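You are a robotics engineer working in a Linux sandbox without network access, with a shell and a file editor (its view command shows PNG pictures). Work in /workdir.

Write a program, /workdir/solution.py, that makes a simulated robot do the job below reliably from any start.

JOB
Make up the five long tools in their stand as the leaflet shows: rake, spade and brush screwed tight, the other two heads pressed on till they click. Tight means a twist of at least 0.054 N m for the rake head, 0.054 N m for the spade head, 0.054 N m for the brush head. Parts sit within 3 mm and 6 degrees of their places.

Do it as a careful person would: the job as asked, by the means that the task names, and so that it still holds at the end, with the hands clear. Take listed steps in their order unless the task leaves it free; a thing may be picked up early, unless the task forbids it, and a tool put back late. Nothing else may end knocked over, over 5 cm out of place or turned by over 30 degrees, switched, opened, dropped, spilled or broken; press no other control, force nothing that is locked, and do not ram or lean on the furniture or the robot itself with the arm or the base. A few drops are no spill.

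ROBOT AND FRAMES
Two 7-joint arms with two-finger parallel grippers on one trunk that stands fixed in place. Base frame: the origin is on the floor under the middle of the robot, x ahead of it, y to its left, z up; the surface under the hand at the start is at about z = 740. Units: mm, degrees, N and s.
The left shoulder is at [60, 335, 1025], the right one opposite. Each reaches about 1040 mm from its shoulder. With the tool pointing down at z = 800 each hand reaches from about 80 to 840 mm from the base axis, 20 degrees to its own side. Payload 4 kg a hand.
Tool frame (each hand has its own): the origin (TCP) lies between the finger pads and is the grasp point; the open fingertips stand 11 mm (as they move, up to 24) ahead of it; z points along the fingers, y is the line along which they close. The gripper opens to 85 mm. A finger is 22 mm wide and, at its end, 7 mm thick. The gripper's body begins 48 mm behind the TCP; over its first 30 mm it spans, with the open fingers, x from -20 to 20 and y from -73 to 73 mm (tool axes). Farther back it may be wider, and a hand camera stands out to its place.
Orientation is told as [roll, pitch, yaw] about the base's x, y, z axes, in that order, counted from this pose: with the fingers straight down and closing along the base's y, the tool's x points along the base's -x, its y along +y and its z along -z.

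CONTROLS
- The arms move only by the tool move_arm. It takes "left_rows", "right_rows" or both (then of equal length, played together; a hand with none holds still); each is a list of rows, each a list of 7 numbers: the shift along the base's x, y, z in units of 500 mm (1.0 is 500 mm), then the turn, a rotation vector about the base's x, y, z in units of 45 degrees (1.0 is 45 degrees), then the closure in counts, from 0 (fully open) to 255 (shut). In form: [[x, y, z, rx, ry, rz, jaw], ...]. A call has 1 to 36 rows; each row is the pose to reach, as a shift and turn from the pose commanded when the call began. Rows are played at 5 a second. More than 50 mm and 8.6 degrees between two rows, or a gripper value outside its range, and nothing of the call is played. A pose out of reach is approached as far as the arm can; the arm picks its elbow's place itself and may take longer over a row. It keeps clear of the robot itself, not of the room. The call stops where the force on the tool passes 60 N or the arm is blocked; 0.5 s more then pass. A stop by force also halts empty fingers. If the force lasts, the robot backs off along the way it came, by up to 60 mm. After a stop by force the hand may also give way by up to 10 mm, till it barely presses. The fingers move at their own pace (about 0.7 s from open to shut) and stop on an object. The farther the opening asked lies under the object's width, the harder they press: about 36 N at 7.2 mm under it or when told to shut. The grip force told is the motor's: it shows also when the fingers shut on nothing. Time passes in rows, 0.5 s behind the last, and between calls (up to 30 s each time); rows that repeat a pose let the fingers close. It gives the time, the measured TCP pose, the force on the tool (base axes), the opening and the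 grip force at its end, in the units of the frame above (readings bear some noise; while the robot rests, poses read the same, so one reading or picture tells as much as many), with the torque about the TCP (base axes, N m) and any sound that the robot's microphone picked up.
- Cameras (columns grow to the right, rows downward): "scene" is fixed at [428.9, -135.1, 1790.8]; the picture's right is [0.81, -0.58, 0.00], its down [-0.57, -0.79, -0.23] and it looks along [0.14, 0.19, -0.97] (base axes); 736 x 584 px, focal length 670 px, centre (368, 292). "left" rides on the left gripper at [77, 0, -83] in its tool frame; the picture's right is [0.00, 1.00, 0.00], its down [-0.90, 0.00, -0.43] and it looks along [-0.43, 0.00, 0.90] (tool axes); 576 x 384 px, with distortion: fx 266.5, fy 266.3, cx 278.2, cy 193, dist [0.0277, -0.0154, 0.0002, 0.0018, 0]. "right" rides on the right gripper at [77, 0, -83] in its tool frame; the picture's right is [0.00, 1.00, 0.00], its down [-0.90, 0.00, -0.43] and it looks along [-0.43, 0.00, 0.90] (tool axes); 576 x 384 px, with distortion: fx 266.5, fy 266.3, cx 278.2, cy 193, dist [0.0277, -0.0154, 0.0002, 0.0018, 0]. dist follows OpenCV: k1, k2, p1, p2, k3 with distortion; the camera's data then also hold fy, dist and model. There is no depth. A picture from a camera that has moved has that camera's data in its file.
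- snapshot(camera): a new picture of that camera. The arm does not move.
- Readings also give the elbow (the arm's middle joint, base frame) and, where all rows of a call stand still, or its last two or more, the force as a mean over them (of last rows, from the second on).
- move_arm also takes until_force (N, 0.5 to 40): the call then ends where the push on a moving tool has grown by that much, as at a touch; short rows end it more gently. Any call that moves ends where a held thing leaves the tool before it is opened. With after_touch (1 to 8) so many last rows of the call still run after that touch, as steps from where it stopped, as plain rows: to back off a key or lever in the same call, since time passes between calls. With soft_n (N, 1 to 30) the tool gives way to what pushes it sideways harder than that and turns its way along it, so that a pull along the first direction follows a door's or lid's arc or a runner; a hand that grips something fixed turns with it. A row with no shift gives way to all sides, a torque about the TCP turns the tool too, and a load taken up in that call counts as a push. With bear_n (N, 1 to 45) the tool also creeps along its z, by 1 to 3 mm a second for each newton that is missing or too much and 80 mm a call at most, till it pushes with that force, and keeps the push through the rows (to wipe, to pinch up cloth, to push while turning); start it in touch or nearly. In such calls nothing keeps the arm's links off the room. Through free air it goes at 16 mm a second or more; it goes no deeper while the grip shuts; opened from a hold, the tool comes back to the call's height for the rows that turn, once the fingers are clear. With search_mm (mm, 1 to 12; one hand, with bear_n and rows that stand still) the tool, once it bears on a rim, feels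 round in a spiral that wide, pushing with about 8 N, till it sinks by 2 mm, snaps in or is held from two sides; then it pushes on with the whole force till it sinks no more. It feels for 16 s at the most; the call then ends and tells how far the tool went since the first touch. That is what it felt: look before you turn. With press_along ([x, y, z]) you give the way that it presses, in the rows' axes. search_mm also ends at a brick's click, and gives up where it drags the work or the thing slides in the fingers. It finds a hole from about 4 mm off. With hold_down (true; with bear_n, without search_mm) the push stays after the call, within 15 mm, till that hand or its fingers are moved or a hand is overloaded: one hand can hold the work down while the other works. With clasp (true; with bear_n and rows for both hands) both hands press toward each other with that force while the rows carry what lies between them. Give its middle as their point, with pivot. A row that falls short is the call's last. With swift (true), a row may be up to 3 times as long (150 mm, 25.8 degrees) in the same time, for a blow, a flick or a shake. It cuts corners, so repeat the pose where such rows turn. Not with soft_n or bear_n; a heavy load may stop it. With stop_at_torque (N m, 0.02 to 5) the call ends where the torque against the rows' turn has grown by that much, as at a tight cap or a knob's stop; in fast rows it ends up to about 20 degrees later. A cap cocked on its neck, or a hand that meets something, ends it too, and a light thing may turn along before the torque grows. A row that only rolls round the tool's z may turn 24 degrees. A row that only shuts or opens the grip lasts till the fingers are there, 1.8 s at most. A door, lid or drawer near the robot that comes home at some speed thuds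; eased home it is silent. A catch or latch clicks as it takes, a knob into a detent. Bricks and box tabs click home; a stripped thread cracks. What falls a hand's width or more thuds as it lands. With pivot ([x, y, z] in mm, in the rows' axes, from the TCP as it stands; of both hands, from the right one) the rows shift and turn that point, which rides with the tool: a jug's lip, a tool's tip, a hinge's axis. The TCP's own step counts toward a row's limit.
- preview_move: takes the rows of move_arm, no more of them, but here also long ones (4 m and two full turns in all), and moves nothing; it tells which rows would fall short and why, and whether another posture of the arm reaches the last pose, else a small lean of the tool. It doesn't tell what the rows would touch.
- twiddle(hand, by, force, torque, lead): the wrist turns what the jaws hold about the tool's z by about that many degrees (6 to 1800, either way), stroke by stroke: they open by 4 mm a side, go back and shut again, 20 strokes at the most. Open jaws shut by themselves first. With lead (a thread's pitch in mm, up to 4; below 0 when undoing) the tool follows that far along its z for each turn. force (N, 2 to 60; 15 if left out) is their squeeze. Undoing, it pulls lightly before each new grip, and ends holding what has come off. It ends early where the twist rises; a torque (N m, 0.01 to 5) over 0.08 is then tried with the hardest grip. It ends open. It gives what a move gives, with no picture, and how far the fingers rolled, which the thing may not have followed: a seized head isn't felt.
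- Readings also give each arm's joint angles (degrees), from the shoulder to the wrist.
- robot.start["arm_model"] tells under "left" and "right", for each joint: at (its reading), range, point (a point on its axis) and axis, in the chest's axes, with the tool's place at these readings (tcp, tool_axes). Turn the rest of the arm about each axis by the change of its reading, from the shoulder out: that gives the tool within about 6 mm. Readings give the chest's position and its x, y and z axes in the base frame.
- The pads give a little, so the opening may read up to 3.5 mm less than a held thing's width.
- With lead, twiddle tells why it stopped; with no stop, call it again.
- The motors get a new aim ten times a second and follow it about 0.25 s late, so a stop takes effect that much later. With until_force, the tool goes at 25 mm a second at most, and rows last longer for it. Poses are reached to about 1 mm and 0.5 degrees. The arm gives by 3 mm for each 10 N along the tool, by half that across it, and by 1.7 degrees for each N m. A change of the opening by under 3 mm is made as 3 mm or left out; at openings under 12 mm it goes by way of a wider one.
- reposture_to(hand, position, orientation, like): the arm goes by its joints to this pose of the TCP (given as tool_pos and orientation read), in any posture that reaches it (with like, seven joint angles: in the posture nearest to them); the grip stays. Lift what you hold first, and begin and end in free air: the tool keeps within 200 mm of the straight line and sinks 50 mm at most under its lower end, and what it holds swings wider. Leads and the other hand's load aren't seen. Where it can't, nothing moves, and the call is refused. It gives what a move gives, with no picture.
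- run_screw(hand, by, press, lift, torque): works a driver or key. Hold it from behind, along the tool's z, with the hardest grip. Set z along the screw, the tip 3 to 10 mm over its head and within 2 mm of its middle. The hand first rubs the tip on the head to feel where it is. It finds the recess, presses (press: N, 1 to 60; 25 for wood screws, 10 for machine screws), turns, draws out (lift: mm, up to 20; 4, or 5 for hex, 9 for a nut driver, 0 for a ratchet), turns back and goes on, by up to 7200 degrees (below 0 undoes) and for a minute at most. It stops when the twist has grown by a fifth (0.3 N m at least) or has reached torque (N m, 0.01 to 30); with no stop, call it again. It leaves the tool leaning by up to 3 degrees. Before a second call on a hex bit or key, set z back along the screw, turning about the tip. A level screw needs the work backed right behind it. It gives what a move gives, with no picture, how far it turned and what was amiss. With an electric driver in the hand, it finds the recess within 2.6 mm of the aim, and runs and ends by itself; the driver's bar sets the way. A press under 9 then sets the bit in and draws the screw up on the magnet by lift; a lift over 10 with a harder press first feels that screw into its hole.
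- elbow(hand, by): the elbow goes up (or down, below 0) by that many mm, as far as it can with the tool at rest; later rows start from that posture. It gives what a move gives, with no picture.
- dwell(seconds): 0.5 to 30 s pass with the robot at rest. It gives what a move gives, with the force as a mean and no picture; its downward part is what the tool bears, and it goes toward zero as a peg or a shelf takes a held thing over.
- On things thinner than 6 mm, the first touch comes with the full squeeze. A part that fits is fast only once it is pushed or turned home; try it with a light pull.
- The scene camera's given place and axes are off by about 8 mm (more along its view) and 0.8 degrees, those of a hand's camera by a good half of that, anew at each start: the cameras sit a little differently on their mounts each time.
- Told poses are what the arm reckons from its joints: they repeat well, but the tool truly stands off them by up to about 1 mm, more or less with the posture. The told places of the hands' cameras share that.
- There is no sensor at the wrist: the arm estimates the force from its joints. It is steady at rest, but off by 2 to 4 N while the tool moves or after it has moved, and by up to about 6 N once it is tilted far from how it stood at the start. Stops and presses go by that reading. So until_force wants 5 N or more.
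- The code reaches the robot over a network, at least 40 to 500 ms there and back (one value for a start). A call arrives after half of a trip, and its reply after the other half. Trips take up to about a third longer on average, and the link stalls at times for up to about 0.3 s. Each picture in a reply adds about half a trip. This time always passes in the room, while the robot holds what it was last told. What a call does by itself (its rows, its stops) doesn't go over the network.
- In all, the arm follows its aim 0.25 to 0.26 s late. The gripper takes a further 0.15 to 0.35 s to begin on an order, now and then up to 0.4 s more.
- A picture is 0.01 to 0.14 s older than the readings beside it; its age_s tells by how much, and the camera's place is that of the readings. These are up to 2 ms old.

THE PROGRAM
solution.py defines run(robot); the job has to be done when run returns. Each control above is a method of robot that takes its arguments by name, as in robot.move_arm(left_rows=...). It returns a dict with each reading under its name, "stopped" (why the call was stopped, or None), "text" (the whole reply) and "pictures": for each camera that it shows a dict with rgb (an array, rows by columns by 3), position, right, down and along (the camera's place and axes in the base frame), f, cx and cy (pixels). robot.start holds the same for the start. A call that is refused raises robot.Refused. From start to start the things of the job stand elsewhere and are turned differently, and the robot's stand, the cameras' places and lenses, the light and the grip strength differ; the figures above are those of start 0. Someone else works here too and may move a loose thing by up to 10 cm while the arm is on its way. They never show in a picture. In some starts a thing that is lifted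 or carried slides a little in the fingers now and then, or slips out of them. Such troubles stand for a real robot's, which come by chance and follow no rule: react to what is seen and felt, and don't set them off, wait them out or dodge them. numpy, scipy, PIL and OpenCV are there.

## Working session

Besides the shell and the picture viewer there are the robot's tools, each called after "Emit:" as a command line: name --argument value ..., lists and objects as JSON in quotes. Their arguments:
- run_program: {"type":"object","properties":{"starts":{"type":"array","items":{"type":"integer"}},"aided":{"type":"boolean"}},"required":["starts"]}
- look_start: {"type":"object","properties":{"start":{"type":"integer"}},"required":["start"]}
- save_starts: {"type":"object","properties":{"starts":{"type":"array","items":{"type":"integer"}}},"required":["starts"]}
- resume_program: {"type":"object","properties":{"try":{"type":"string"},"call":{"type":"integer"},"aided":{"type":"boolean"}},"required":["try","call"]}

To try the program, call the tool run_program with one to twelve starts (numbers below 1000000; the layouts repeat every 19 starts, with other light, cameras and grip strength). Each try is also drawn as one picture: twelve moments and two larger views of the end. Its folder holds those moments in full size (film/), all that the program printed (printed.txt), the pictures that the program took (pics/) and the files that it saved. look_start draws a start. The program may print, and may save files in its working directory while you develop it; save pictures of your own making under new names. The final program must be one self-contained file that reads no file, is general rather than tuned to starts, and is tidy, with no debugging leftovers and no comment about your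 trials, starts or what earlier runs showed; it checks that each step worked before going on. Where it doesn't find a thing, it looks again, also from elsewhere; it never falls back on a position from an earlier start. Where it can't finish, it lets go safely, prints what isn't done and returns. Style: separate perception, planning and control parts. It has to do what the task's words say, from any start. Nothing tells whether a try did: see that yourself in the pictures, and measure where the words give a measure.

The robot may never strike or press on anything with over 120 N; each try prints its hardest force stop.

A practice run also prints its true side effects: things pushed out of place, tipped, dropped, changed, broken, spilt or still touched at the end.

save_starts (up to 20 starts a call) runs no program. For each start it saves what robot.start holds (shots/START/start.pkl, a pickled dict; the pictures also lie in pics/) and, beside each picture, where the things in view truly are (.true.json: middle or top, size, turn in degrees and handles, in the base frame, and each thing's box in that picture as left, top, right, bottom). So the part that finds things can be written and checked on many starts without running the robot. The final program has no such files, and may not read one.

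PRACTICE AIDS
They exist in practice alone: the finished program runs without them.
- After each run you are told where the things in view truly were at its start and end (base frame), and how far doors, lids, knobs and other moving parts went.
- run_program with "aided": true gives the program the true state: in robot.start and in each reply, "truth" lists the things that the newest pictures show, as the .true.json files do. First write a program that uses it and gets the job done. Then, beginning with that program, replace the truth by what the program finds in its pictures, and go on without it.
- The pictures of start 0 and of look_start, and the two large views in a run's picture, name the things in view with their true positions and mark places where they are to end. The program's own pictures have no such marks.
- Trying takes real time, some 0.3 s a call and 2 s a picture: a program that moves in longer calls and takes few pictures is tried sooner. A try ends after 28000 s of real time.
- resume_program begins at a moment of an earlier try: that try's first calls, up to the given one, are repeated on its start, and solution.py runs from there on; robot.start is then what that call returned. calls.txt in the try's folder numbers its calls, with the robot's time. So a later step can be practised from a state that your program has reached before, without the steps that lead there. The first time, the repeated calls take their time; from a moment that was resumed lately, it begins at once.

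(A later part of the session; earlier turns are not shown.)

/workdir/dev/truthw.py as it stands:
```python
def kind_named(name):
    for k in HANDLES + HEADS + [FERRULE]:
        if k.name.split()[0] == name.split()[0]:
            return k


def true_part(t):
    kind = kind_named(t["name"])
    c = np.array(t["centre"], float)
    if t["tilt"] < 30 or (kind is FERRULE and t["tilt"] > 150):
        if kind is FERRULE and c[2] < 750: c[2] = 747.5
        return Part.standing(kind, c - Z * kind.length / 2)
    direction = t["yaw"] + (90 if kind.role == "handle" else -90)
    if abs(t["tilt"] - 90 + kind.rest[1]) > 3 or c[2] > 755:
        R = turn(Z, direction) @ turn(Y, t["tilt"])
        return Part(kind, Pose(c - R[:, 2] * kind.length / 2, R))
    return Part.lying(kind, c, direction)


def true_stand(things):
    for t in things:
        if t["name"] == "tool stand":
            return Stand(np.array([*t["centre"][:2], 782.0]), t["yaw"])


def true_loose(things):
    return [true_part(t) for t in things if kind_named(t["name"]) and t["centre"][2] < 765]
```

```bash
cd /workdir/src; cat p1_space.py p2_motion.py c1_hand.py
```

```text
# ======================================================================================================
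# Planning: the robot's shape, the room it has, and its postures
# ======================================================================================================

FINGER_HALF_WIDTH, FINGER_THICKNESS = 11.0, 7.0
CAMERA_PLACE = np.array([77.0, 0.0, -83.0])


def fingertip(opening):
    """How far the fingertips stand ahead of the TCP: they swing back as they open."""
    return np.sqrt(57.15 ** 2 - (opening / 2 - 5.0) ** 2) - 32.5


def finger_links(opening):
    """The (y, z) of the two joints of a finger's outer link."""
    return (opening / 2 + 18 + 0.06 * opening, fingertip(opening) - 48), (55 + 0.11 * opening, -65 - 0.35 * opening)


def beads(a, b, radius, count):
    """Spheres (x, y, z, radius) in a row."""
    return np.c_[np.linspace(a, b, count), np.full(count, radius)]


@lru_cache(maxsize=None)
def hand_shape(opening):
    """The hand as spheres in the tool's frame."""
    h, tip = opening / 2, fingertip(opening)
    knee, heel = finger_links(opening)
    finger = [beads([x, h + y, tip - back], [x, h + y, tip - 37], 1.5, 7)
              for x in (-9.5, -3.0, 3.0, 9.5) for y, back in ((1.5, 1.5), (5.5, 1.5), (8.5, 7.0))]
    for x in (-1, 1):
        finger += [beads([7 * x, *knee], [7 * x, *heel], 7.5, 7), beads([6 * x, *heel], [6 * x, 30, -92], 9, 4),
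                   beads([13 * x, h + 7, tip - 44], [13 * x, 13, -80], 7.5, 7)]
    finger = np.concatenate(finger)
    body = [beads([0, -12, -68], [0, 12, -68], 21, 2), beads([0, -22, -92], [0, 22, -92], 26, 2),
            beads([0, 0, -122], [0, 0, -180], 42, 4), beads([0, 0, -205], [0, 0, -310], 50, 4),
            beads([83, 0, -101], [83, 0, -101], 22, 1), beads([48, 0, -121], [64, 0, -114], 10, 2),
            beads([57, -28, -158], [57, 28, -158], 23, 4), beads([-38, 0, -102], [-38, 0, -102], 26, 1)]
    return np.concatenate([finger, finger * [1, -1, 1, 1], *body])


def part_shape(part):
    """A part as spheres."""
    kind = part.kind
    if kind.role == "handle":
        return np.r_[beads(part.at(6), part.at(74), 11, 7), beads(part.at(85), part.at(157), 4.5, 10)]
    if kind.role == "ferrule":
        return beads(part.middle, part.middle, 10, 1)
    return np.r_[beads(part.at(6), part.at(12), 8, 2), beads(part.at(26), part.at(kind.length - 9), kind.bulk[0], 3)]


def placed(spheres, p, R):
    """Spheres of the tool's frame at one tool pose or at an array of them."""
    centres = spheres[:, :3] @ np.swapaxes(R, -1, -2) + p[..., None, :]
    return np.concatenate([centres, np.broadcast_to(spheres[:, 3:], centres.shape[:-1] + (1,))], -1)


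def arm_shape(joints):
    """Upper arm and forearm as spheres, from the joints' points."""
    shoulder, elbow, wrist = (joints[..., i, None, :] for i in (1, 3, 5))
    share = np.linspace(0.25, 1.0, 6)[:, None]
    centres = np.concatenate([shoulder + share * (elbow - shoulder), elbow + share * (wrist - elbow)], -2)
    return np.concatenate([centres, np.full(centres.shape[:-1] + (1,), 62.0)], -1)


def block(pose, low, high, rounding=0.0):
    """An obstacle: the box between two corners of a frame, grown all round by `rounding`."""
    low, high = np.array(low, float), np.array(high, float)
    return pose.world((low + high) / 2), pose.R, (high - low) / 2, rounding


def part_blocks(part):
    kind, (w, t) = part.kind, part.kind.bulk
    if kind.role == "handle":
        return [block(part.pose, [-t, -w, 0], [t, w, GRIP_LENGTH]),
                block(part.pose, [0, 0, GRIP_LENGTH], [0, 0, kind.length - SHAFT_RADIUS], SHAFT_RADIUS)]
    if kind.role == "ferrule":
        return [block(part.pose, [-3, -3, 4], [3, 3, kind.length - 4], 5.0)]
    return [block(part.pose, [-3, -3, 3], [3, 3, 16], 4.0),
            block(part.pose, [3 - t, 3 - w, 19], [t - 3, w - 3, kind.length - 2], 3.0)]


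def stand_block(stand):
    return block(stand.pose, [*-STAND_HALF, -STAND_HEIGHT], [*STAND_HALF, 0.0])


def room_blocks(world):
    floor = Pose(np.zeros(3), np.eye(3))
    foot, lean, half = world.leaflet
    sheet = Pose(np.array([*foot, TABLE]), turn(Z, lean) @ turn(Y, 90.0 - LEAFLET_SLOPE))
    return [block(floor, [world.front - 20, -2000, 0], [2000, 2000, TABLE - 8]),
            block(floor, [-1000, world.wall, 0], [2000, 2000, 3000], 10.0),
            block(floor, [world.front, -2000, 0], [2000, world.border - 150, TABLE + 170]),
            block(floor, [-200, -430, 0], [160, 430, 900], 10.0),
            block(sheet, [0, -half, -50], [150, half, LEAFLET_LENGTH], 6.0)]


def obstacles(world):
    blocks = room_blocks(world) + [b for part in world.loose for b in part_blocks(part)]
    if world.stand is not None:
        blocks += [stand_block(world.stand)] + [b for part in world.in_stand() for b in part_blocks(part)]
    return blocks


def arm_blocks(chain, q):
    """An arm at rest, as an obstacle for the other one."""
    p, R, joints, _ = chain.forward(q)
    hand = np.r_[beads([0, 0, -20], [0, 0, -20], 75, 1), beads([25, 0, -100], [0, 0, -260], 85, 3)]
    return [(ball[:3], np.eye(3), np.zeros(3), ball[3]) for ball in np.r_[placed(hand, p, R), arm_shape(joints)[2:]]]


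class Space:
    """Tells how much room there is between spheres and a set of obstacles."""

    def __init__(self, blocks):
        centres, R, self.half, self.rounding = (np.array(column, np.float32) for column in zip(*blocks))
        self.axes = R.transpose(1, 2, 0).reshape(3, -1)
        self.offsets = np.einsum("mi,mij->jm", centres, R)

    def room(self, spheres):
        spheres = spheres.astype(np.float32)
        local = (spheres[..., :3] @ self.axes).reshape(spheres.shape[:-1] + self.offsets.shape) - self.offsets
        out = np.abs(local) - self.half.T
        distance = np.sqrt(np.square(np.maximum(out, 0)).sum(-2)) + np.minimum(out.max(-2), 0) - self.rounding
        return (distance.min(-1) - spheres[..., 3]).min(-1)


class Reach:
    """Postures and routes for one arm, with one shape of hand and load, among one set of obstacles."""

    def __init__(self, chain, blocks, opening, load=None):
        self.chain, self.space = chain, Space(blocks)
        self.shape = hand_shape(round(opening))
        if load is not None:
            self.shape = np.r_[self.shape, part_shape(load)]

    def hand_room(self, poses):
        p, R = np.array([pose.p for pose in poses]), np.array([pose.R for pose in poses])
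        return float(self.space.room(placed(self.shape, p, R)).min())

    def room(self, q):
        p, R, joints, _ = self.chain.forward(q)
        return self.space.room(np.concatenate([placed(self.shape, p, R), arm_shape(joints)], -2))

    def postures(self, poses, near=None):
        """(cost, posture) for the first pose from which the arm can go on through the others, the best first."""
        chain = self.chain
        if min(chain.stretch(pose) for pose in poses) < 10.0:
            return []
        q = chain.postures(poses[0])
        q = q[chain.slack(q) > 5.0]
        cost, good, first = 0.3 * np.abs(q[:, 2]), np.ones(len(q), bool), None
        for pose in poses if len(q) else ():
            q, there = chain.settle(q, pose)
            first = q if first is None else first
            slack, room = chain.slack(q), self.space.room(arm_shape(chain.forward(q)[2]))
            good &= there & (slack > 5.0) & (room > 5.0)
            strain = np.maximum(25 - slack, 0) + np.maximum(25 - np.abs(q[:, 5]), 0) + np.maximum(40 - room, 0) / 2
            cost = cost + 2 * strain / len(poses)
        if near is not None and len(q):
            cost = cost + 0.1 * np.abs(first - near).sum(axis=1)
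        return [(cost[i], first[i]) for i in np.argsort(cost) if good[i]]

    def route(self, start, goal):
        """Postures that lead from one posture to another in short legs and touch nothing, or None."""
        if np.abs(goal - start).max() < 1.5:
            return []
        need = min(10.0, self.room(start) - 1.0, self.room(goal) - 1.0)
        exits, entries = self._detours(start, need), self._detours(goal, need)
        ways = sorted(((a + b + np.linalg.norm(pa - pb), i, j) for i, (a, pa, _) in enumerate(exits)
                       for j, (b, pb, _) in enumerate(entries)))
        for _, i, j in ways:
            a, b = exits[i][2], entries[j][2]
            middle = self._legs(a[-1] if a else start, b[-1] if b else goal, need)
            if middle is not None:
                return a + middle + (b[-2::-1] + [goal] if b else [])
        return None

    def _detours(self, q, need):
        """(length, end, legs) of the clear ways from a posture up and back into more open air."""
        p, R = self.chain.forward(q)[:2]
        high = max(TABLE + 260 - p[2], 30.0)
        ways = [(0.0, p, [])]
        for shift in ([0, 0, 60], [-70, 0, 20], [0, 0, high], [-70, 0, high], [-140, 0, 60], [0, 0, high + 70]):
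            pose = Pose(p + shift, R)
            end, there = self.chain.settle(q, pose) if self.chain.stretch(pose) > 5.0 else (q, False)
            legs = self._legs(q, end, need) if there else None
            if legs is not None:
                ways.append((np.linalg.norm(shift), pose.p, legs))
        return ways

    def _legs(self, start, goal, need):
        """Blends the joints, if possible with the TCP kept on the straight line."""
        chain = self.chain
        p0, p1 = chain.forward(start)[0], chain.forward(goal)[0]
        count = max(1, int(np.ceil(max(np.abs(goal - start).max() / 50, np.linalg.norm(p1 - p0) / 300))))
        plain, line = (np.linspace(a, b, count + 1)[1:-1] for a, b in ((start, goal), (p0, p1)))
        choices = [plain]
        if count > 1:
            bent, there = chain.settle(plain, Pose(line, chain.forward(plain)[1]))
            choices = [bent, plain] if there.all() and np.abs(bent - plain).max() < 30.0 else choices

        def clear(a, b):
            steps = np.linspace(a, b, 4 + int(np.abs(b - a).sum() / 4))
            heights = chain.forward(steps)[0][:, 2]
            floor = max(min(heights[[0, -1]]), min(p0[2], p1[2])) - 35.0
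            return chain.slack(b) > 3.0 and heights.min() > floor and self.room(steps).min() >= need

        return next(([*stops, goal] for stops in choices if all(map(clear, [start, *stops], [*stops, goal]))), None)

    def byways(self, start, goal):
        """Postures in open air by way of which there may be a route where there is no direct one."""
        rng = np.random.default_rng(0)
        q = start + rng.uniform(0.0, 1.0, (1500, 1)) * (goal - start) + rng.normal(0.0, 30.0, (1500, 7))
        q = q[(self.chain.slack(q) > 10.0) & (self.chain.forward(q)[0][:, 2] > TABLE + 200.0)]
        q = q[self.room(q) > 40.0] if len(q) else q
        return q[np.argsort(np.linalg.norm(q - start, axis=1) + np.linalg.norm(q - goal, axis=1))[:150:10]]


# ======================================================================================================
# Control: one arm
# ======================================================================================================

class Mishap(Exception):
    """A step did not work out; it may be worth another go."""


class NoWay(Mishap):
    """An arm found no way, and has not moved into anything."""


class GivenUp(Exception):
    """There were too many mishaps."""


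def jaw_for(opening):
    return float(np.interp(opening, [0.0, 18.5, 38.5, 85.0], [255.0, 200.0, 140.0, 0.0]))


class Hand:
    """One arm: its orders and its latest readings."""

    def __init__(self, robot, side):
        self.robot, self.side = robot, side
        self.chain = Chain(robot.start["arm_model"][side], np.array(robot.start["chest position"]))
        self.jaw, self.opening, self.load, self.fix, self.clicks = 0.0, 85.0, None, np.zeros(9), 0
        self._read(robot.start)
        self.aim = self.pose

    def _read(self, reply):
        side = self.side
        self.pose = Pose(reply[f"{side}_tool_pos"] + self.fix[6:], from_rpy(reply[f"{side}_orientation"]))
        self.q = np.array(reply[f"{side}_joint angles"], float)
        self.width = reply[f"{side}_gripper_width"]
        self.force, self.torque = (np.array(reply[f"{side}_{name}"], float) for name in ("wrist_force", "torque"))
        self.clicks += any(sound in str(reply.get("heard")) for sound in ("snap", "click"))
        return reply

    def correct(self, fix):
        """Takes on a correction of the camera and of the arm's told place; see Picture."""
        self.pose, self.aim, self.fix = *(pose.shifted(fix[6:] - self.fix[6:]) for pose in (self.pose, self.aim)), fix

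    def _play(self, rows, goal, **options):
        reply = self._read(self.robot.move_arm(**{f"{self.side}_rows": rows}, **options))
        strayed = np.linalg.norm(self.pose.p - goal.p) > 3.0
        self.aim = self.pose if reply["stopped"] or strayed else goal
        return reply

    def line(self, goal, step=25.0, turn_step=8.0, **options):
        """Moves straight to a pose; tells whether the call was stopped on the way."""
        shift, twist = self.aim.way_to(goal)
        count = int(np.clip(np.ceil(max(np.linalg.norm(shift) / step, np.linalg.norm(twist) / turn_step)), 1, 36))
        rows = [[*(shift * k / count / 500), *(twist * k / count / 45), self.jaw] for k in range(1, count + 1)]
        return bool(self._play(rows, goal, **options)["stopped"])

    def go(self, goal, **options):
        """Moves straight to a pose that has to be reached."""
        for _ in range(2):
            if self.line(goal, **options):
                break
            if self.aim is goal:
                return
        raise Mishap(f"the {self.side} hand did not get where it should")

    def follow(self, *legs):
        """Goes through legs in one call. Each is an opening, which is set first, and the poses that come after."""
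        rows, pose = [], self.aim
        for opening, poses in legs:
            self.opening, jaw, self.jaw = opening, self.jaw, jaw_for(opening)
            for pose in [pose] * (jaw != self.jaw) + poses + poses[-1:]:
                shift, twist = self.aim.way_to(pose)
                rows.append([*(shift / 500), *(twist / 45), self.jaw])
        if self._play(rows, pose)["stopped"] or np.linalg.norm(self.pose.p - pose.p) > 5.0:
            raise Mishap(f"the {self.side} hand did not get where it should")

    def trim(self, goal):
        """Takes out what is left of the way to a pose, by the readings."""
        for _ in range(3):
            shift, twist = self.pose.way_to(goal)
            if np.linalg.norm(shift) < 0.7 and np.linalg.norm(twist) < 0.7:
                return
            self.go(Pose(self.aim.p + shift, goal.R @ self.pose.R.T @ self.aim.R))

    def sink(self, depth, force, step=3.0):
        """Goes down till it meets that force; tells whether it did."""
        return self.line(self.aim.shifted(-depth * Z), step=step, until_force=force)

    def open(self, opening):
        self.opening, self.load = opening, None
        self._set_jaw(jaw_for(opening))

    def shut(self):
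        self._set_jaw(jaw_for(0.0))
        self.opening = self.width

    def _set_jaw(self, jaw):
        if jaw != self.jaw:
            self.jaw = jaw
            self._play([[0.0] * 6 + [jaw]], self.aim)

    @property
    def empty(self):
        return self.load is None or self.width < 2.0

    def holds(self, kind):
        return -3.6 < self.width - kind.width < 2.5

    def twist_about(self, axis):
        """The torque that the hand reads about an upright axis through a point, in N m."""
        self._read(self.robot.dwell(seconds=0.5))
        return self.torque[2] + np.cross(self.pose.p - axis, self.force)[2] / 1000

    def swing(self, q):
        """Goes by the joints to a posture; tells whether the robot agreed to."""
        self.aim = Pose(*self.chain.forward(q)[:2])
        try:
            reply = self.robot.reposture_to(hand=self.side, position=(self.aim.p - self.fix[6:]).tolist(),
                                            orientation=to_rpy(self.aim.R).tolist(), like=q.tolist())
        except self.robot.Refused:
            self.aim = self.pose
            return False
        if self._read(reply)["stopped"] or np.linalg.norm(self.pose.p - self.aim.p) > 5.0:
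            self.aim = self.pose
            raise Mishap(f"the {self.side} arm was stopped on its way")
        return True

    def picture(self):
        self._read(self.robot.dwell(seconds=0.5))
        data = self.robot.snapshot(camera=self.side)["pictures"][self.side]
        return Picture(data, self.pose.shifted(-self.fix[6:]), self.width, self.fix)
```

```bash
cd /workdir/src; cat p3_plans.py kin.py
```

```text
# ======================================================================================================
# Planning: looks, grasps, and the ways into the stand
# ======================================================================================================

CAMERA_AXIS = unit([-0.43, 0.0, 0.90])
STRAIGHT_DOWN = 25.5    # the lean at which a hand's camera looks straight down
TABLE_GAP = 1.5         # left between the fingers and the table
SCREW_OPENING = 22.0


def look_pose(target, distance, camera_side=0.0, lean=STRAIGHT_DOWN):
    R = tool_axes(camera_side, lean)
    return Pose(target - R @ (distance * CAMERA_AXIS + CAMERA_PLACE), R)


def close_looks(part):
    """Lists of poses for a look at a part from above and, to tell how high a raised part is, for one at a slant."""
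    return [[look_pose(part.middle, distance, side, lean) for distance in (230.0, 300.0, 370.0)
             for side in (0.0, 40.0, -40.0) for lean in leans]
            for leans in [(STRAIGHT_DOWN, 12.0, 40.0), (55.0, -5.0)][:1 + part.raised]]


def inspection(stand, slot, distance=235.0, side=0.0, lean=62.0):
    """From here the camera sees one whole tool and the marks on the stand."""
    return look_pose(stand.hole(slot) + 55.0 * Z, distance, stand.inward + side, lean)


def between(a, b, count):
    shift, twist = a.way_to(b)
    return [Pose(a.p + share * shift, Rotation.from_rotvec(share * twist, degrees=True).as_matrix() @ a.R)
            for share in np.linspace(0.0, 1.0, count)]


@dataclass(frozen=True)
class Style:
    """A way of taking a part."""
    side: float         # the bearing of the camera from a lying part's tip, or from a standing part's face
    lean: float
    play: float         # the room between each finger and the part
    askew: float = 0.0  # the angle by which the fingers will swing the part into line
    back: float = 0.0   # how much nearer to its base than usual the part is taken
    high: float = 0.0   # how much less deep than usual the fingers go
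    roll: float = 0.0   # the hand's tilt towards one finger


@dataclass(frozen=True, eq=False)
class Grasp:
    """Where the fingers shut on a part, how wide they come, and how the part then sits in the tool's frame."""
    pose: Pose
    opening: float
    held: Part
    style: Style = None
    cost: float = 0.0

    @property
    def hover(self):
        return self.pose.shifted(-90.0 * self.pose.R[:, 2])

    @property
    def lifted(self):
        return self.pose.shifted(45.0 * Z)


def grasp_of(part, style, cost=0.0):
    kind, sin, cos = part.kind, np.sin(np.radians(style.lean)), np.cos(np.radians(style.lean))
    tip_height = TABLE_GAP + style.high + FINGER_HALF_WIDTH * abs(sin)
    if part.steep:
        facing = bearing(part.pose.R[:, 0]) + style.side
        model = Part.standing(kind, part.pose.p, facing) if part.axis[2] > 0 else part
        foot = part.at(0.0 if part.axis[2] > 0 else kind.hold)
        tip = foot + heading(facing) * FINGER_HALF_WIDTH * cos * np.sign(sin) + tip_height * Z
    else:
        flat, hold = Part.lying(kind, part.middle, bearing(part.axis)), kind.hold - style.back
        model = Part(kind, flat.pose.turned(turn(Z, style.askew), flat.at(min(hold - 9.0, kind.length / 2))))
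        facing = bearing(model.axis) + style.side
        rise, slant = flat.at(7.0)[2] - TABLE - tip_height, sin * np.cos(np.radians(style.side))
        edge = min((FINGER_HALF_WIDTH - rise * slant) / cos, rise * cos / slant if slant > 0.01 else np.inf)
        tip = (model.at(hold) - heading(bearing(model.axis)) * edge) * [1, 1, 0] + (TABLE + tip_height) * Z
    R = tool_axes(facing, style.lean)
    pose = Pose(tip - R[:, 2] * fingertip(kind.width), R)
    if style.roll:
        pose = pose.turned(turn(model.axis, style.roll), model.at(7.0))
    held = model.held_by(pose)
    if part.raised and not part.steep:
        tilt = turn(np.cross(part.axis, Z), part.slope - flat.slope)
        pose = pose.turned(tilt, flat.middle).shifted(part.middle - flat.middle)
    return Grasp(pose, kind.width + 2 * style.play, held, style, cost)


def fitting_grasps(part):
    """Grasps with which a part can go straight into the stand, the best first."""
    if part.raised:
        return []
    if part.steep:
        styles = [(Style(side, lean, play), abs(lean - 38.0) + 4 * (7.0 - play))
                  for lean in (38.0, 46.0, 54.0, 33.0) for side in np.arange(0.0, 360.0, 15.0) for play in (7.0, 4.0)]
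    else:
        styles = [(Style(0.0, lean, play, askew), abs(lean + 12.0) + 4 * (6.0 - play)) for lean in (-12.0, -5.0, -19.0)
                  for play in (6.0, 4.0) for askew in ((0.0, 180.0) if part.kind is FERRULE else (0.0,))]
    return sorted((grasp_of(part, *style) for style in styles), key=lambda grasp: grasp.cost)


def moving_grasps(part):
    """Grasps that only have to bring a part to a better spot on the table, the best first."""
    spare = 2.0 if part.raised else 0.0     # its height is less well known
    if part.steep:
        leans = (12.0, -12.0, 25.0, 38.0, 52.0) if part.axis[2] > 0 else (-12.0, -25.0, -38.0)
        styles = [Style(side, lean, play, high=spare + high) for lean in leans for side in np.arange(0.0, 360.0, 20.0)
                  for play, high in ((7.0, 0.0), (4.0, 0.0), (4.0, 2.0))]
    else:
        styles = [Style(side, lean, play, askew, back, spare + high, roll)
                  for lean in (12.0, -12.0, 25.0, 38.0, 52.0) for side in (0.0, 180.0) for askew in (0.0, 15.0, -15.0, 30.0, -30.0)
                  for play, high, roll in ((11.0, 0.0, 0.0), (6.0, 0.0, 0.0), (6.0, 2.0, 0.0), (5.0, 3.0, 12.0), (5.0, 3.0, -12.0))
                  for back in ((0.0, 20.0, 38.0) if part.kind.role == "handle" else (0.0,))]
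    costs = [(abs(style.lean) + style.back) / 4 + abs(style.askew) + abs(style.roll) + 3 * (11.0 - style.play) + 5 * style.high
             for style in styles]
    return sorted(map(partial(grasp_of, part), styles, costs), key=lambda grasp: grasp.cost)


def release_of(held):
    """The grasp that sets a held part on the table as it would rest there, or as near to that as the hand can."""
    kind = held.kind

    def unrest(lean):
        slope = held.carried_to(Pose(np.zeros(3), tool_axes(0.0, lean))).slope
        return min(abs(slope - kind.rest[1]), 90.0 - slope if kind is FERRULE else np.inf)

    tool = Pose(np.zeros(3), tool_axes(0.0, min(np.arange(-20.0, 55.0), key=unrest)))
    tips = tool.world(box(FINGER_HALF_WIDTH, 0.0, 0.0, fingertip(kind.width))) - TABLE_GAP * Z
    lowest = np.concatenate([tips, *corners_of([held.carried_to(tool)])])[:, 2].min()
    return Grasp(tool.shifted((TABLE - lowest) * Z), kind.width + 14.0, held)


def carrying(held, goal):
    """The tool pose that brings a held part to where `goal` is."""
    R = goal.pose.R @ held.pose.R.T
    return Pose(goal.pose.p - R @ held.pose.p, R)


@dataclass(frozen=True, eq=False)
class Fitting:
    """The tool poses of a part's way into the stand."""
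    home: Pose
    drop: float         # how far above its home the part is clear of the stand and the handle
    swing: float

    @staticmethod
    def of(held, seated, swing):
        seated = Part(seated.kind, seated.pose.turned(turn(Z, swing)))
        drop = {"handle": HOLE_DEPTH, "ferrule": HANDLES[0].length - GRIP_LENGTH, "head": 10.0}[seated.kind.role]
        return Fitting(carrying(held, seated), drop, swing)

    @property
    def away(self):
        return -heading(bearing(self.home.R[:, 2]))

    @property
    def above(self):
        return self.home.shifted((self.drop + 6.0) * Z)

    @property
    def entry(self):
        return self.above.shifted(10.0 * Z)

    @property
    def approach(self):
        return self.entry.shifted(55.0 * self.away)

    @property
    def withdrawn(self):
        return self.home.shifted(60.0 * self.away + 15.0 * Z)

    def sighting(self, dot, distance):
        """From here the camera sees both the held part and the marks on the stand."""
        lean = np.degrees(np.arccos(-self.home.R[2, 2]))
        return look_pose(dot, distance, bearing(-self.away), min(lean, 62.0))


@dataclass(frozen=True, eq=False)
class Stroke:
    """A clockwise swing of the level hand round the socket of a head."""
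    axis: np.ndarray
    first: float
    last: float

    @property
    def angle(self):
        return self.first - self.last

    def at(self, share):
        R = tool_axes(self.first - share * self.angle, 78.0)
        return Pose(self.axis + 2.0 * Z - R[:, 2] * (fingertip(2 * SOCKET_RADIUS) - 8.0), R)

    def through(self, start, end):
        count = int(np.ceil(abs(end - start) * self.angle / 8.0))
        return [self.at(share) for share in np.linspace(start, end, count + 1)[1:]]

    @property
    def entry(self):
        return self.at(0.5).shifted(-55.0 * self.at(0.5).R[:, 2])


@dataclass(frozen=True, eq=False)
class Press:
    """The level hand with shut fingers over the top of a head."""
    axis: np.ndarray
    length: float
    side: float

    @property
    def over(self):
        R = tool_axes(self.side, 78.0)
        return Pose(self.axis + (self.length + FINGER_HALF_WIDTH + 14.0) * Z - R[:, 2] * (fingertip(0.0) - 3.0), R)

    @property
    def entry(self):
        return self.over.shifted(-55.0 * heading(self.side))


class Planner:
    """Plans for one arm in the world as it is known, while the other arm rests."""

    def __init__(self, chain, q, world, others=()):
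        self.chain, self.q, self.world, self.others = chain, q, world, list(others)

    def reach(self, opening, load=None, world=None):
        return Reach(self.chain, obstacles(world or self.world) + self.others, opening, load)

    def look(self, poses):
        """Postures for those of the poses that are in reach and free for the open hand."""
        reach = self.reach(85.0)
        for pose in poses:
            if self.chain.stretch(pose) > 10.0 and reach.hand_room([pose]) > 15.0:
                yield from (q for _, q in reach.postures([pose], self.q)[:2])

    def pick(self, part, grasp, margin=2.5):
        """(cost, posture) over the part for a grasp, or None."""
        poses = [grasp.hover, grasp.pose, grasp.lifted]
        if min(self.chain.stretch(pose) for pose in poses) < 10.0:
            return None
        reach = self.reach(grasp.opening, world=self.world.without(part))
        room = reach.hand_room(between(grasp.hover, grasp.pose, 7) + between(grasp.pose, grasp.lifted, 4))
        postures = reach.postures(poses, self.q) if room > margin else []
        return (grasp.cost + postures[0][0] + 5 * max(8.0 - room, 0.0), postures[0][1]) if postures else None

    def fit(self, held, slot, distances=(215.0, 250.0, 290.0)):
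        """(cost, fitting, postures to sight it from) for bringing a held part into the stand, or None."""
        kind, world = held.kind, self.world
        near = self.reach(kind.width + 14.0, world=replace(world, fitted={f for f in world.fitted if f[1] != slot}))
        laden, found = self.reach(kind.width, held), []
        round_part = kind in (FERRULE, BRUSH, TAMPER)
        swings = (15.0, -15.0, 30.0, -30.0) if round_part else (3.0, -3.0, 10.0, -10.0, 20.0, -20.0) if kind.screwed else ()
        for swing in (0.0, *swings):
            fitting = Fitting.of(held, world.stand.seated(kind, slot), swing)
            poses = [fitting.approach, fitting.above, fitting.home, fitting.withdrawn]
            for distance in distances if near.hand_room(poses) > 5.0 else ():
                sighting = fitting.sighting(world.stand.dot(slot), distance)
                clear = laden.hand_room([sighting]) > 12.0 and laden.hand_room(between(sighting, poses[0], 6)) > 5.0
                postures = near.postures([sighting, *poses], self.q) if clear else []
                if postures:
                    found.append((postures[0][0] + abs(swing) * (1 if round_part else 15), fitting, [q for _, q in postures]))
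                    break
            if found and (found[-1][0] < 45.0 or not round_part):
                break
        return min(found, key=lambda plan: plan[0], default=None)

    def pick_and_fit(self, part, slot):
        """(cost, grasp, posture) for the best grasp that takes a part straight into the stand, or None."""
        best, fits = None, {}
        for grasp in fitting_grasps(part):
            if best is not None and grasp.cost > best[0] - 15.0:
                break
            pick, lean = self.pick(part, grasp), grasp.style.lean
            if pick is not None and lean not in fits:
                fits[lean] = self.fit(grasp.held, slot)
            if pick is not None and fits[lean] is not None and (best is None or pick[0] < best[0]):
                best = (pick[0], grasp, pick[1], fits[lean][0])
        return None if best is None else (best[0] + best[3], best[1], best[2])

    def pick_to_move(self, part):
        """(cost, grasp, posture) for the best grasp that gets a part off its spot, or None."""
        best = None
        for grasp in moving_grasps(part):
            if best is not None and grasp.cost > best[0] - 15.0:
                break
            pick = self.pick(part, grasp)
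            if pick is not None and (best is None or pick[0] < best[0]):
                best = (pick[0], grasp, pick[1])
        return best

    def put_down(self, held, suits):
        """Yields (part, grasp, posture) for free spots where a held part can be let go."""
        world, grasp, kind = self.world, release_of(held), held.kind
        part = held.carried_to(grasp.pose)
        reach, space = self.reach(grasp.opening), Space(obstacles(world)[1:])
        spots = np.array([[x, y, part.middle[2]] for x in np.arange(world.front + 60.0, 760.0, 30.0)
                          for y in np.arange(world.border + 50.0, world.wall - 80.0, 30.0)])
        spots = spots[spots[:, 0] > world.front + 30.0 + kind.length / 2]
        room = space.room(np.c_[spots, np.full(len(spots), kind.length / 2)][:, None])
        awkward = np.linalg.norm(spots[:, :2] - [540.0, 0.6 * self.chain.shoulder[1]], axis=1) - 3 * room.clip(0, 60)
        stands = kind is FERRULE and part.steep
        for spot in spots[np.argsort(np.where(room > 15.0, awkward, np.inf))[:min(25, (room > 15.0).sum())]]:
            for direction in (0.0, 45.0, -45.0, 90.0, -90.0, 135.0, -135.0, 180.0):
                spin_by = turn(Z, direction - (0.0 if stands else bearing(part.axis)))
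                moved = replace(grasp, pose=grasp.pose.turned(spin_by, part.middle).shifted(spot - part.middle))
                there = Part.standing(kind, [*spot[:2], TABLE]) if stands else Part.lying(kind, spot, direction)
                poses = [moved.lifted, moved.pose, moved.hover]
                postures = reach.postures(poses, self.q) if reach.hand_room(poses) > 8.0 else []
                if postures and suits(there):
                    yield there, moved, postures[0][1]

    def lead_in(self, slot, side, poses):
        """(cost, posture) for looking at a tool, such that the arm can go on from there through some poses."""
        reach = self.reach(85.0)
        for distance in (235.0, 270.0):
            view = inspection(self.world.stand, slot, distance, side - self.world.stand.inward)
            postures = reach.postures([view, *poses], self.q) if reach.hand_room([view]) > 15.0 else []
            if postures:
                return postures
        return []

    def screwing(self, head):
        """(cost, stroke, postures to look from) for the widest stroke round a head on its stud, or None."""
        world, axis = self.world, self.world.stand.seated(head, head.slot).pose.p
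        reach = self.reach(SCREW_OPENING, world=replace(world, fitted={f for f in world.fitted if f[1] != head.slot}))
        sides = world.stand.inward + np.arange(50.0, -51.0, -5.0)
        poses = [Stroke(axis, side, side).at(0.0) for side in sides]
        free = [reach.hand_room([pose]) > 6.0 and self.chain.stretch(pose) > 10.0 for pose in poses]
        strokes = [Stroke(axis, sides[a], sides[b]) for a in range(len(sides)) for b in range(a + 6, len(sides))
                   if all(free[a:b + 1])]
        for stroke in sorted(strokes, key=lambda stroke: -stroke.angle):
            poses = [stroke.entry, *map(stroke.at, (0.5, 0.0, 0.5, 1.0))]
            postures = self.lead_in(head.slot, stroke.last + stroke.angle / 2, poses)
            if postures:
                return postures[0][0] - stroke.angle, stroke, [q for _, q in postures]
        return None

    def pressing(self, head):
        """(cost, press, postures to look from) for pressing a head on, or None."""
        axis = self.world.stand.seated(head, head.slot).pose.p
        for side in self.world.stand.inward + np.array([0.0, 20.0, -20.0]):
            press = Press(axis, head.length, side)
            postures = self.lead_in(head.slot, side, [press.entry, press.over])
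            if postures:
                return postures[0][0], press, [q for _, q in postures]
        return None


def spin(axis, rad):
    """Rotation matrices about one axis, for an array of angles."""
    k = np.array([[0, -axis[2], axis[1]], [axis[2], 0, -axis[0]], [-axis[1], axis[0], 0]])
    rad = np.asarray(rad)[..., None, None]
    return np.eye(3) + np.sin(rad) * k + (1 - np.cos(rad)) * (k @ k)


class Chain:
    """Kinematics of one arm, which points straight up when all joints are at zero."""

    def __init__(self, model, chest):
        self.low, self.high = np.array(model["range"], float).T
        self.points, self.axes = np.array(model["point"]) + chest, unit(model["axis"])
        self.tcp, self.tool = np.array(model["tcp"]) + chest, np.array(model["tool_axes"]).T
        self.tcp, self.tool, self.points, self.axes = self.forward(-np.array(model["at"], float))
        self.signs = np.sign(self.axes.sum(axis=1))
        self.shoulder = self.points[1]
        self.upper, self.fore, self.hand = np.diff([*self.points[1::2, 2], self.tcp[2]])

    def forward(self, q):
        """Tool place, tool axes, joint points and joint axes, for one posture or an array of them."""
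        q = np.radians(q)
        R, t = np.broadcast_to(np.eye(3), q.shape[:-1] + (3, 3)), np.zeros(q.shape[:-1] + (3,))
        points, axes = [], []
        for i in range(7):
            points.append(R @ self.points[i] + t)
            axes.append(R @ self.axes[i])
            R = R @ spin(self.axes[i], q[..., i])
            t = points[-1] - R @ self.points[i]
        return R @ self.tcp + t, R @ self.tool, np.stack(points, -2), np.stack(axes, -2)

    def stretch(self, pose):
        """How much farther the wrist could still get from the shoulder."""
        return self.upper + self.fore - np.linalg.norm(pose.p - self.hand * pose.R[:, 2] - self.shoulder)

    def slack(self, q):
        return np.minimum(q - self.low, self.high - q).min(axis=-1)

    def postures(self, pose, swivels=np.radians(np.arange(-100, 101, 10))):
        """Rough postures for a pose: the elbow at each swivel, the wrist bent either way."""
        wrist = pose.p - self.hand * pose.R[:, 2]
        d = np.linalg.norm(wrist - self.shoulder)
        along = (self.upper ** 2 - self.fore ** 2 + d * d) / (2 * d)
        if abs(along) >= self.upper:
            return np.empty((0, 7))
        n = (wrist - self.shoulder) / d
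        up = unit(Z - n * n[2])
        ring = np.outer(np.cos(swivels), up) + np.outer(np.sin(swivels), np.cross(n, up))
        upper = n * along + ring * np.sqrt(self.upper ** 2 - along ** 2)
        R, angles = np.eye(3), []
        for link in (upper, n * d - upper):
            v = unit(np.einsum("...ji,...j->...i", R, link))
            angles += [np.arctan2(v[:, 1], v[:, 0]), np.arccos(v[:, 2])]
            R = R @ spin(Z, angles[-2]) @ spin(Y, angles[-1])
        M = R.transpose(0, 2, 1) @ pose.R @ self.tool.T
        q = [np.stack(angles + [np.arctan2(s * M[:, 1, 2], s * M[:, 0, 2]), s * np.arccos(M[:, 2, 2].clip(-1, 1)),
                                np.arctan2(s * M[:, 2, 1], -s * M[:, 2, 0])], 1) for s in (1, -1)]
        return np.degrees(np.concatenate(q)) * self.signs

    def settle(self, q, pose, rounds=12):
        """The postures nearest to q that reach the pose, and whether each got there."""
        q = np.array(q, float)
        for _ in range(rounds):
            p, R, points, axes = self.forward(q)
            twist = Rotation.from_matrix(pose.R @ np.swapaxes(R, -1, -2)).as_rotvec()
            error = np.concatenate([pose.p - p, 300 * twist], -1)
            if np.abs(error).max() < 0.05:
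                break
            J = np.concatenate([np.cross(axes, p[..., None, :] - points), 300 * axes], -1)
            weights = np.linalg.solve(np.swapaxes(J, -1, -2) @ J + 25 * np.eye(6), error[..., None])
            q = q + np.degrees((J @ weights)[..., 0]).clip(-20, 20)
        return q, np.abs(error).max(axis=-1) < 1.0
```

```bash
cd /workdir/dev; cat tr.sh logtail.py; cat data.py; cat moves.py; ls /workdir; ls /workdir/tries 2>/dev/null | tail -12
```

```text
#!/bin/bash
# tr.sh run from to [width]
sed -e 's/\[ */[/g; s/  */ /g' /workdir/runs/$1/trace.txt | awk -v a=$2 -v b=$3 '{t=substr($1,2)+0; if (t>=a && t<=b) print}' | cut -c1-${4:-170}
import pickle, sys, time, traceback, json
LOG, CALLS, STATE, SNAPS = [], [], {"t": 0.0}, []
_T0 = time.process_time()
_TRACE = open("trace.txt", "w")
_print = print


def note(*what):
    _print(f"[{STATE['t']:.0f}s c{len(CALLS)} p{len(LOG)}]", *what, file=_TRACE, flush=True)


def print(*what):
    note("PRINT", *what)
    _print(f"{STATE['t']:.0f}", *[str(w)[:300] for w in what])


def dump(part):
    return None if part is None else (part.kind.name, part.pose.p, part.pose.R)


class Spy:
    def __init__(self, robot):
        self.robot, self.start, self.Refused = robot, robot.start, robot.Refused

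    def __getattr__(self, name):
        def call(**k):
            try:
                reply = getattr(self.robot, name)(**k)
            except self.Refused as e:
                CALLS.append(dict(name=name, args=k, refused=str(e)))
                note("   refused", name, str(e)[:200])
                raise
            STATE["t"], STATE["reply"] = reply.get("time_s", STATE["t"]), reply
            CALLS.append(dict(name=name, args=k, reply={a: b for a, b in reply.items() if a not in ("pictures", "truth")}))
            if reply.get("heard"): note("   heard", reply["heard"])
            if reply.get("stopped") and "until_force" not in k: note("   STOPPED", name, reply["stopped"])
            return reply
        return call


_picture0 = Hand.picture


def _picture(self):
    pic = _picture0(self)
    reply = STATE["reply"]
    data = reply["pictures"][self.side]
    pic.truth = reply.get("truth", [])
    names = [f.name for f in traceback.extract_stack()[:-1] if not f.name.startswith("<") and f.name not in ("look", "looks", "g")]
    f, w = sys._getframe(1), STATE["job"].world
    LOG.append(dict(tag=names[-1], side=self.side, data={k: v for k, v in data.items() if k != "rgb"}, p=self.pose.p - self.fix[6:], R=self.pose.R,
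                    width=self.width, truth=pic.truth, fix=self.fix, load=dump(self.load), task=STATE.get("task"), call=len(CALLS),
                    part=dump(f.f_locals.get("part")) if isinstance(f.f_locals.get("part"), Part) else None,
                    loose=[dump(p) for p in w.loose], fitted=set(w.fitted),
                    stand=None if w.stand is None else (w.stand.top, w.stand.yaw), limits=(w.front, w.wall, w.border, w.leaflet)))
    return pic


Hand.picture = _picture


def snap():
    job = STATE["job"]; w = job.world
    SNAPS.append(dict(call=len(CALLS), loose=[dump(p) for p in w.loose], fitted=set(w.fitted), stand=(w.stand.top, w.stand.yaw),
                      limits=(w.front, w.wall, w.border, w.leaflet), done=[(k.name, s) for k, s in job.done], busy=job.busy and job.busy.side,
                      hands={h.side: dict(jaw=h.jaw, opening=h.opening, fix=h.fix) for h in job.hands}))


def traced(cls, name, show=lambda *a: "", after=None):
    f = getattr(cls, name)
    def g(self, *a, **k):
        if name == "make_up": STATE["task"] = (a[0].name, a[1]); snap()
        if show: note(name, show(*a), f"cpu {time.process_time() - _T0:.0f}" if name in ("make_up", "take_stock", "clear_the_way") else "")
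        r = f(self, *a, **k)
        if after: note("  ", name, "->", after(self, r, *a))
        return r
    setattr(cls, name, g)


def nearest(part, truth):
    ts = [t for t in truth if t["name"].split()[0] == part.kind.name.split()[0]]
    if not ts: return "no truth"
    t = min(ts, key=lambda t: np.linalg.norm(t["centre"] - part.middle))
    return f"err {(part.middle - t['centre']).round(1)} tilt {t['tilt']}"


def yaw_of(kind, truth):
    ts = {t["name"].split()[0]: t for t in truth}
    return f"yaw {wrap(2 * (ts[kind.name]['yaw'] - ts['tool']['yaw'])) / 2:.0f}" if kind.name in ts and "tool" in ts and kind.role == "head" else ""


def seen_by(name, show):
    f = globals()[name]
    def g(*a, **k):
        r = f(*a, **k)
        note("    ", name, show(r, *a))
        return r
    globals()[name] = g


def stand_err(stand, truth):
    ts = [t for t in truth if t["name"] == "tool stand"]
    return "none" if stand is None else "" if not ts else f"err {(stand.top[:2] - ts[0]['centre'][:2]).round(1)} z {stand.top[2]:.1f} yaw {wrap(stand.yaw - ts[0]['yaw']):.1f}"


seen_by("refit_loose", lambda r, pic, w, part: f"q {r[0]:.2f} moved {(r[1].middle - part.middle).round(1)} {nearest(r[1], pic.truth)}")
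seen_by("refit_held", lambda r, pic, held: f"q {r[0]:.2f} moved {(r[1].pose.p - held.pose.p).round(1)} {np.linalg.norm(held.pose.way_to(r[1].pose)[1]):.1f}deg w {pic.opening} {nearest(r[1].carried_to(pic.tool), pic.truth)}")
seen_by("refit_stand", lambda r, pics, w: stand_err(r, [t for pic in pics for t in pic.truth]))
seen_by("refit_seated", lambda r, pic, w, kind, slot: f"q {r[0]:.2f} h {r[1]:.1f} true {nearest(w.stand.seated(kind, slot), pic.truth)} {yaw_of(kind, pic.truth)}")
seen_by("calibrate", lambda r, pics, stand: "none" if r is None else f"{len(pics)} pics fix {r[0].round(1)} {stand_err(r[1], pics[-1].truth)}")
seen_by("find_limits", lambda w, *a: f"front {w.front} wall {w.wall} border {w.border} leaflet {w.leaflet[0].round()} {w.leaflet[1:]}")
seen_by("find_parts", lambda r, pics, w, wanted, fallen: f"{len(r)}/{len(wanted)} " + " ".join(
    f"{p.kind.name[:3]}:{q:.2f}" + ("" if min([np.linalg.norm(p.middle - t['centre']) for pic in pics for t in pic.truth if t['name'][:3] == p.kind.name[:3]] or [0]) < 8 else "(WRONG)") for q, p in r))
traced(Job, "make_up", lambda kind, slot: f"{kind.name} {slot}")
traced(Job, "fit", lambda hand, kind, slot: f"{kind.name} {slot}")
traced(Job, "pick", lambda part, hand, grasp, *a: f"{part.kind.name} {part.middle.round()} {hand.side} {np.round(list(vars(grasp.style).values())).tolist()}")
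for _name in ("put_down", "screw", "press", "survey", "take_stock", "clear_the_way", "finish"):
    traced(Job, _name)
traced(Hand, "sink", None, lambda h, r, depth, force, *a: f"{'touch' if r else 'free'} of {depth:.1f} at {force} N: tcp {h.pose.p} f {h.force} w {h.width}"
       + ("" if h.load is None else f" base z {h.load.carried_to(h.pose).pose.p[2]:.1f}"))
_swing0 = Hand.swing


def _swing(self, q):
    ok = _swing0(self, q)
    if ok and np.abs(self.q - q).max() > 15: note("   other posture", self.side, self.q.round(), q.round())
    return ok


Hand.swing = _swing
_init0 = Job.__init__


def _init(self, robot):
    STATE["job"] = self
    _init0(self, robot)


Job.__init__ = _init
_run0 = run


def run(robot):
    try:
        _run0(Spy(robot))
    except Exception:
        _print(traceback.format_exc()[-1500:])
    finally:
        print(f"end, cpu {time.process_time() - _T0:.0f}, {len(LOG)} pictures")
        pickle.dump(LOG, open("log.pkl", "wb"))
        pickle.dump((CALLS, SNAPS, robot.start.get("arm_model")), open("calls.pkl", "wb"))
from sol import *
import sol, pickle, glob, os, sys, time
exec(open('/workdir/dev/truthw.py').read())
def undump(d):
    return None if d is None else Part([k for k in HANDLES+HEADS+[FERRULE] if k.name==d[0]][0], Pose(d[1], d[2]))
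def load(run, tags=None, fix=None):
    L=pickle.load(open(f'{run}/log.pkl','rb'))
    files=[f for f in sorted(glob.glob(f'{run}/pics/*.png'),key=lambda f:int(os.path.basename(f).split('_')[0])) if not os.path.basename(f).startswith('000')]
    out=[]
    for i,(e,f) in enumerate(zip(L,files)):
        if 'data' not in e or (tags and e['tag'] not in tags): continue
        rgb=cv2.imread(f)[...,::-1]
        p=Picture(dict(e['data'],rgb=rgb),Pose(e['p'],e['R']),e['width'],np.r_[e['fix'] if fix is None else fix[e['side']],0,0,0][:9])
        p.e,p.truth,p.rgb,p.side,p.file,p.index=e,e['truth'],rgb,e['side'],f,i
        out.append(p)
    return out
def things(pics): return list({(t['name'],tuple(t['centre'])):t for p in pics for t in p.truth}.values())
def rgb_of(tone): return (np.exp(tone)-16).clip(0,255).astype(np.uint8)
def wr(name,im): cv2.imwrite('/workdir/dev/'+name,np.ascontiguousarray(im[...,::-1]))
def patch(p,c,yaw,w,h,res):
    a=np.arange(-w/2,w/2,res);b=np.arange(-h/2,h/2,res)
    P=Pose(np.array(c,float),turn(Z,yaw)).world(np.stack(np.broadcast_arrays(a[None,:],-b[:,None],0.0),-1))
    t,ok=p.sample(P);return rgb_of(t),ok
def tile(ims,cols):
    H=max(i.shape[0] for i in ims);W=max(i.shape[1] for i in ims);rows=-(-len(ims)//cols)
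    M=np.zeros((rows*H,cols*W,3),np.uint8)
    for k,i in enumerate(ims): M[k//cols*H:k//cols*H+i.shape[0],k%cols*W:k%cols*W+i.shape[1]]=i
    return M
def label(im,text,sc=0.4):
    im=np.ascontiguousarray(im);cv2.putText(im,str(text),(2,11),0,sc,(255,0,255),1);return im
def world_of(p):
    e=p.e
    return World(*e['limits'],stand=None if e['stand'] is None else Stand(*e['stand']),loose=[undump(d) for d in e['loose']],fitted=set(e['fitted']))
def calls(run,a,b,side):
    C=pickle.load(open(f'/workdir/runs/{run}/calls.pkl','rb'))[0]
    for i in range(a-1,b):
        c=C[i]; r=c.get('reply',{})
        if c['name']=='snapshot' or not r: print(i+1,c['name']); continue
        print(i+1,c['name'][:4],r['time_s'],*[r[f'{side}_{k}'] for k in ('tool_pos','gripper_width','wrist_force')],(r['stopped'] or '')[:50],r.get('heard') or '')
import pickle,sys,glob,numpy as np
for run in sorted(sum([glob.glob(f'/workdir/runs/{a}*') for a in sys.argv[1:]],[])):
    try: L=pickle.load(open(run+'/log.pkl','rb')); C=pickle.load(open(run+'/calls.pkl','rb'))[0]
    except Exception: continue
    last={}; out=[]; touched=set()
    for i,e in enumerate(L):
        if 'call' not in e: continue
        t=C[e['call']-1].get('reply',{}).get('time_s',0)
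        if e['load']: touched.add(e['load'][0].split()[0])
        for th in e['truth']:
            n=th['name'].split()[0]
            if n=='ferrule': continue
            c=np.array(th['centre'])
            if n in last and n not in touched and np.linalg.norm(c-last[n][0])>8: out.append(f"{n} {c-last[n][0]} t{last[n][1]:.0f}-{t:.0f} p{i} {e['tag']}")
            last[n]=(c,t)
    print(run[14:],' | '.join(out)[:330])
dev
pics
runs
shots
solution.py
src
src_v1
src_v2
start0
```

```bash
cd /workdir/dev; ls ../runs | tr '\n' ' ' | cut -c1-1500; echo; grep -n "tamper" ../runs/028_start12/trace.txt | head -20 | cut -c1-150; grep -c . ../runs/028_start12/trace.txt; grep "PRINT" ../runs/028_start12/trace.txt | head -14 | cut -c1-120
```

```text
002_start13 003_start0 004_start0 005_start0 006_start0 007_start0 008_start0 009_start0 010_start0 011_start0 012_start0 013_start0 014_start0 015_start0 016_start0 017_start0 018_start0 019_start0 020_start0 021_start0 022_start1 022_start10 022_start11 022_start12 022_start2 022_start3 022_start4 022_start5 022_start6 022_start7 022_start8 022_start9 023_start0 024_start0 024_start1 024_start2 024_start3 025_start10 025_start11 025_start4 025_start5 025_start6 025_start7 025_start8 025_start9 026_start12 026_start13 026_start14 026_start15 026_start16 026_start17 026_start18 026_start7 027_start12 028_start10 028_start11 028_start12 028_start13 028_start2 028_start4 028_start7 028_start8 

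217:[1838s c883 p114] make_up tamper 3 cpu 321
218:[1838s c883 p114] pick tamper [ 715. -168.  751.] right [0.0, -12.0, 6.0, 0.0, 0.0, 0.0, 0.0] 
220:[1855s c894 p115] fit tamper 3 
222:[1856s c896 p116] PRINT Setback: the tamper has slipped.
232:[1936s c941 p126] make_up tamper 3 cpu 336
234:[1936s c941 p126] pick tamper [ 558. -195.  762.] left [0.0, -38.0, 7.0, 0.0, 0.0, 2.0, 0.0] 
237:[1979s c960 p127] make_up tamper 3 cpu 337
238:[1979s c960 p127] pick tamper [539. 198. 751.] left [0.0, -12.0, 6.0, 0.0, 0.0, 0.0, 0.0] 
240:[2002s c976 p128] PRINT Setback: the fingers did not get the tamper as they should.
244:[2036s c1000 p134] make_up tamper 3 cpu 339
245:[2036s c1000 p134] pick tamper [501. 161. 751.] left [0.0, -12.0, 6.0, 0.0, 0.0, 0.0, 0.0] 
247:[2060s c1015 p135] PRINT Setback: the fingers did not get the tamper as they should.
252:[2110s c1046 p143] make_up tamper 3 cpu 355
254:[2110s c1046 p143] pick tamper [499. 154. 761.] right [100.0, -12.0, 7.0, 0.0, 0.0, 2.0, 0.0] 
257:[2146s c1063 p144] make_up tamper 3 cpu 355
258:[2146s c1063 p144] pick tamper [ 539. -192.  751.] right [0.0, -12.0, 6.0, 0.0, 0.0, 0.0, 0.0] 
260:[2162s c1073 p145] fit tamper 3 
333
[239s c125 p26] PRINT Setback: the fingers did not get the wiper as they should.
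[370s c178 p37] PRINT Setback: the fingers met something at the wiper.
[515s c229 p48] PRINT Setback: the fingers did not get the wiper as they should.
[620s c280 p59] PRINT Setback: the fingers met something at the wiper.
[1856s c896 p116] PRINT Setback: the tamper has slipped.
[2002s c976 p128] PRINT Setback: the fingers did not get the tamper as they should.
[2060s c1015 p135] PRINT Setback: the fingers did not get the tamper as they should.
[2224s c1111 p150] PRINT Setback: the fingers met something at the wiper.
[2300s c1154 p158] PRINT Setback: the fingers met something at the wiper.
[2372s c1195 p166] PRINT Setback: the fingers met something at the wiper.
[2446s c1238 p174] PRINT Setback: the fingers met something at the wiper.
[2521s c1282 p182] PRINT Setback: the fingers met something at the wiper.
[2595s c1324 p190] PRINT Setback: the fingers met something at the wiper.
[2657s c1362 p198] PRINT Setback: the left hand did not get where it should.
```

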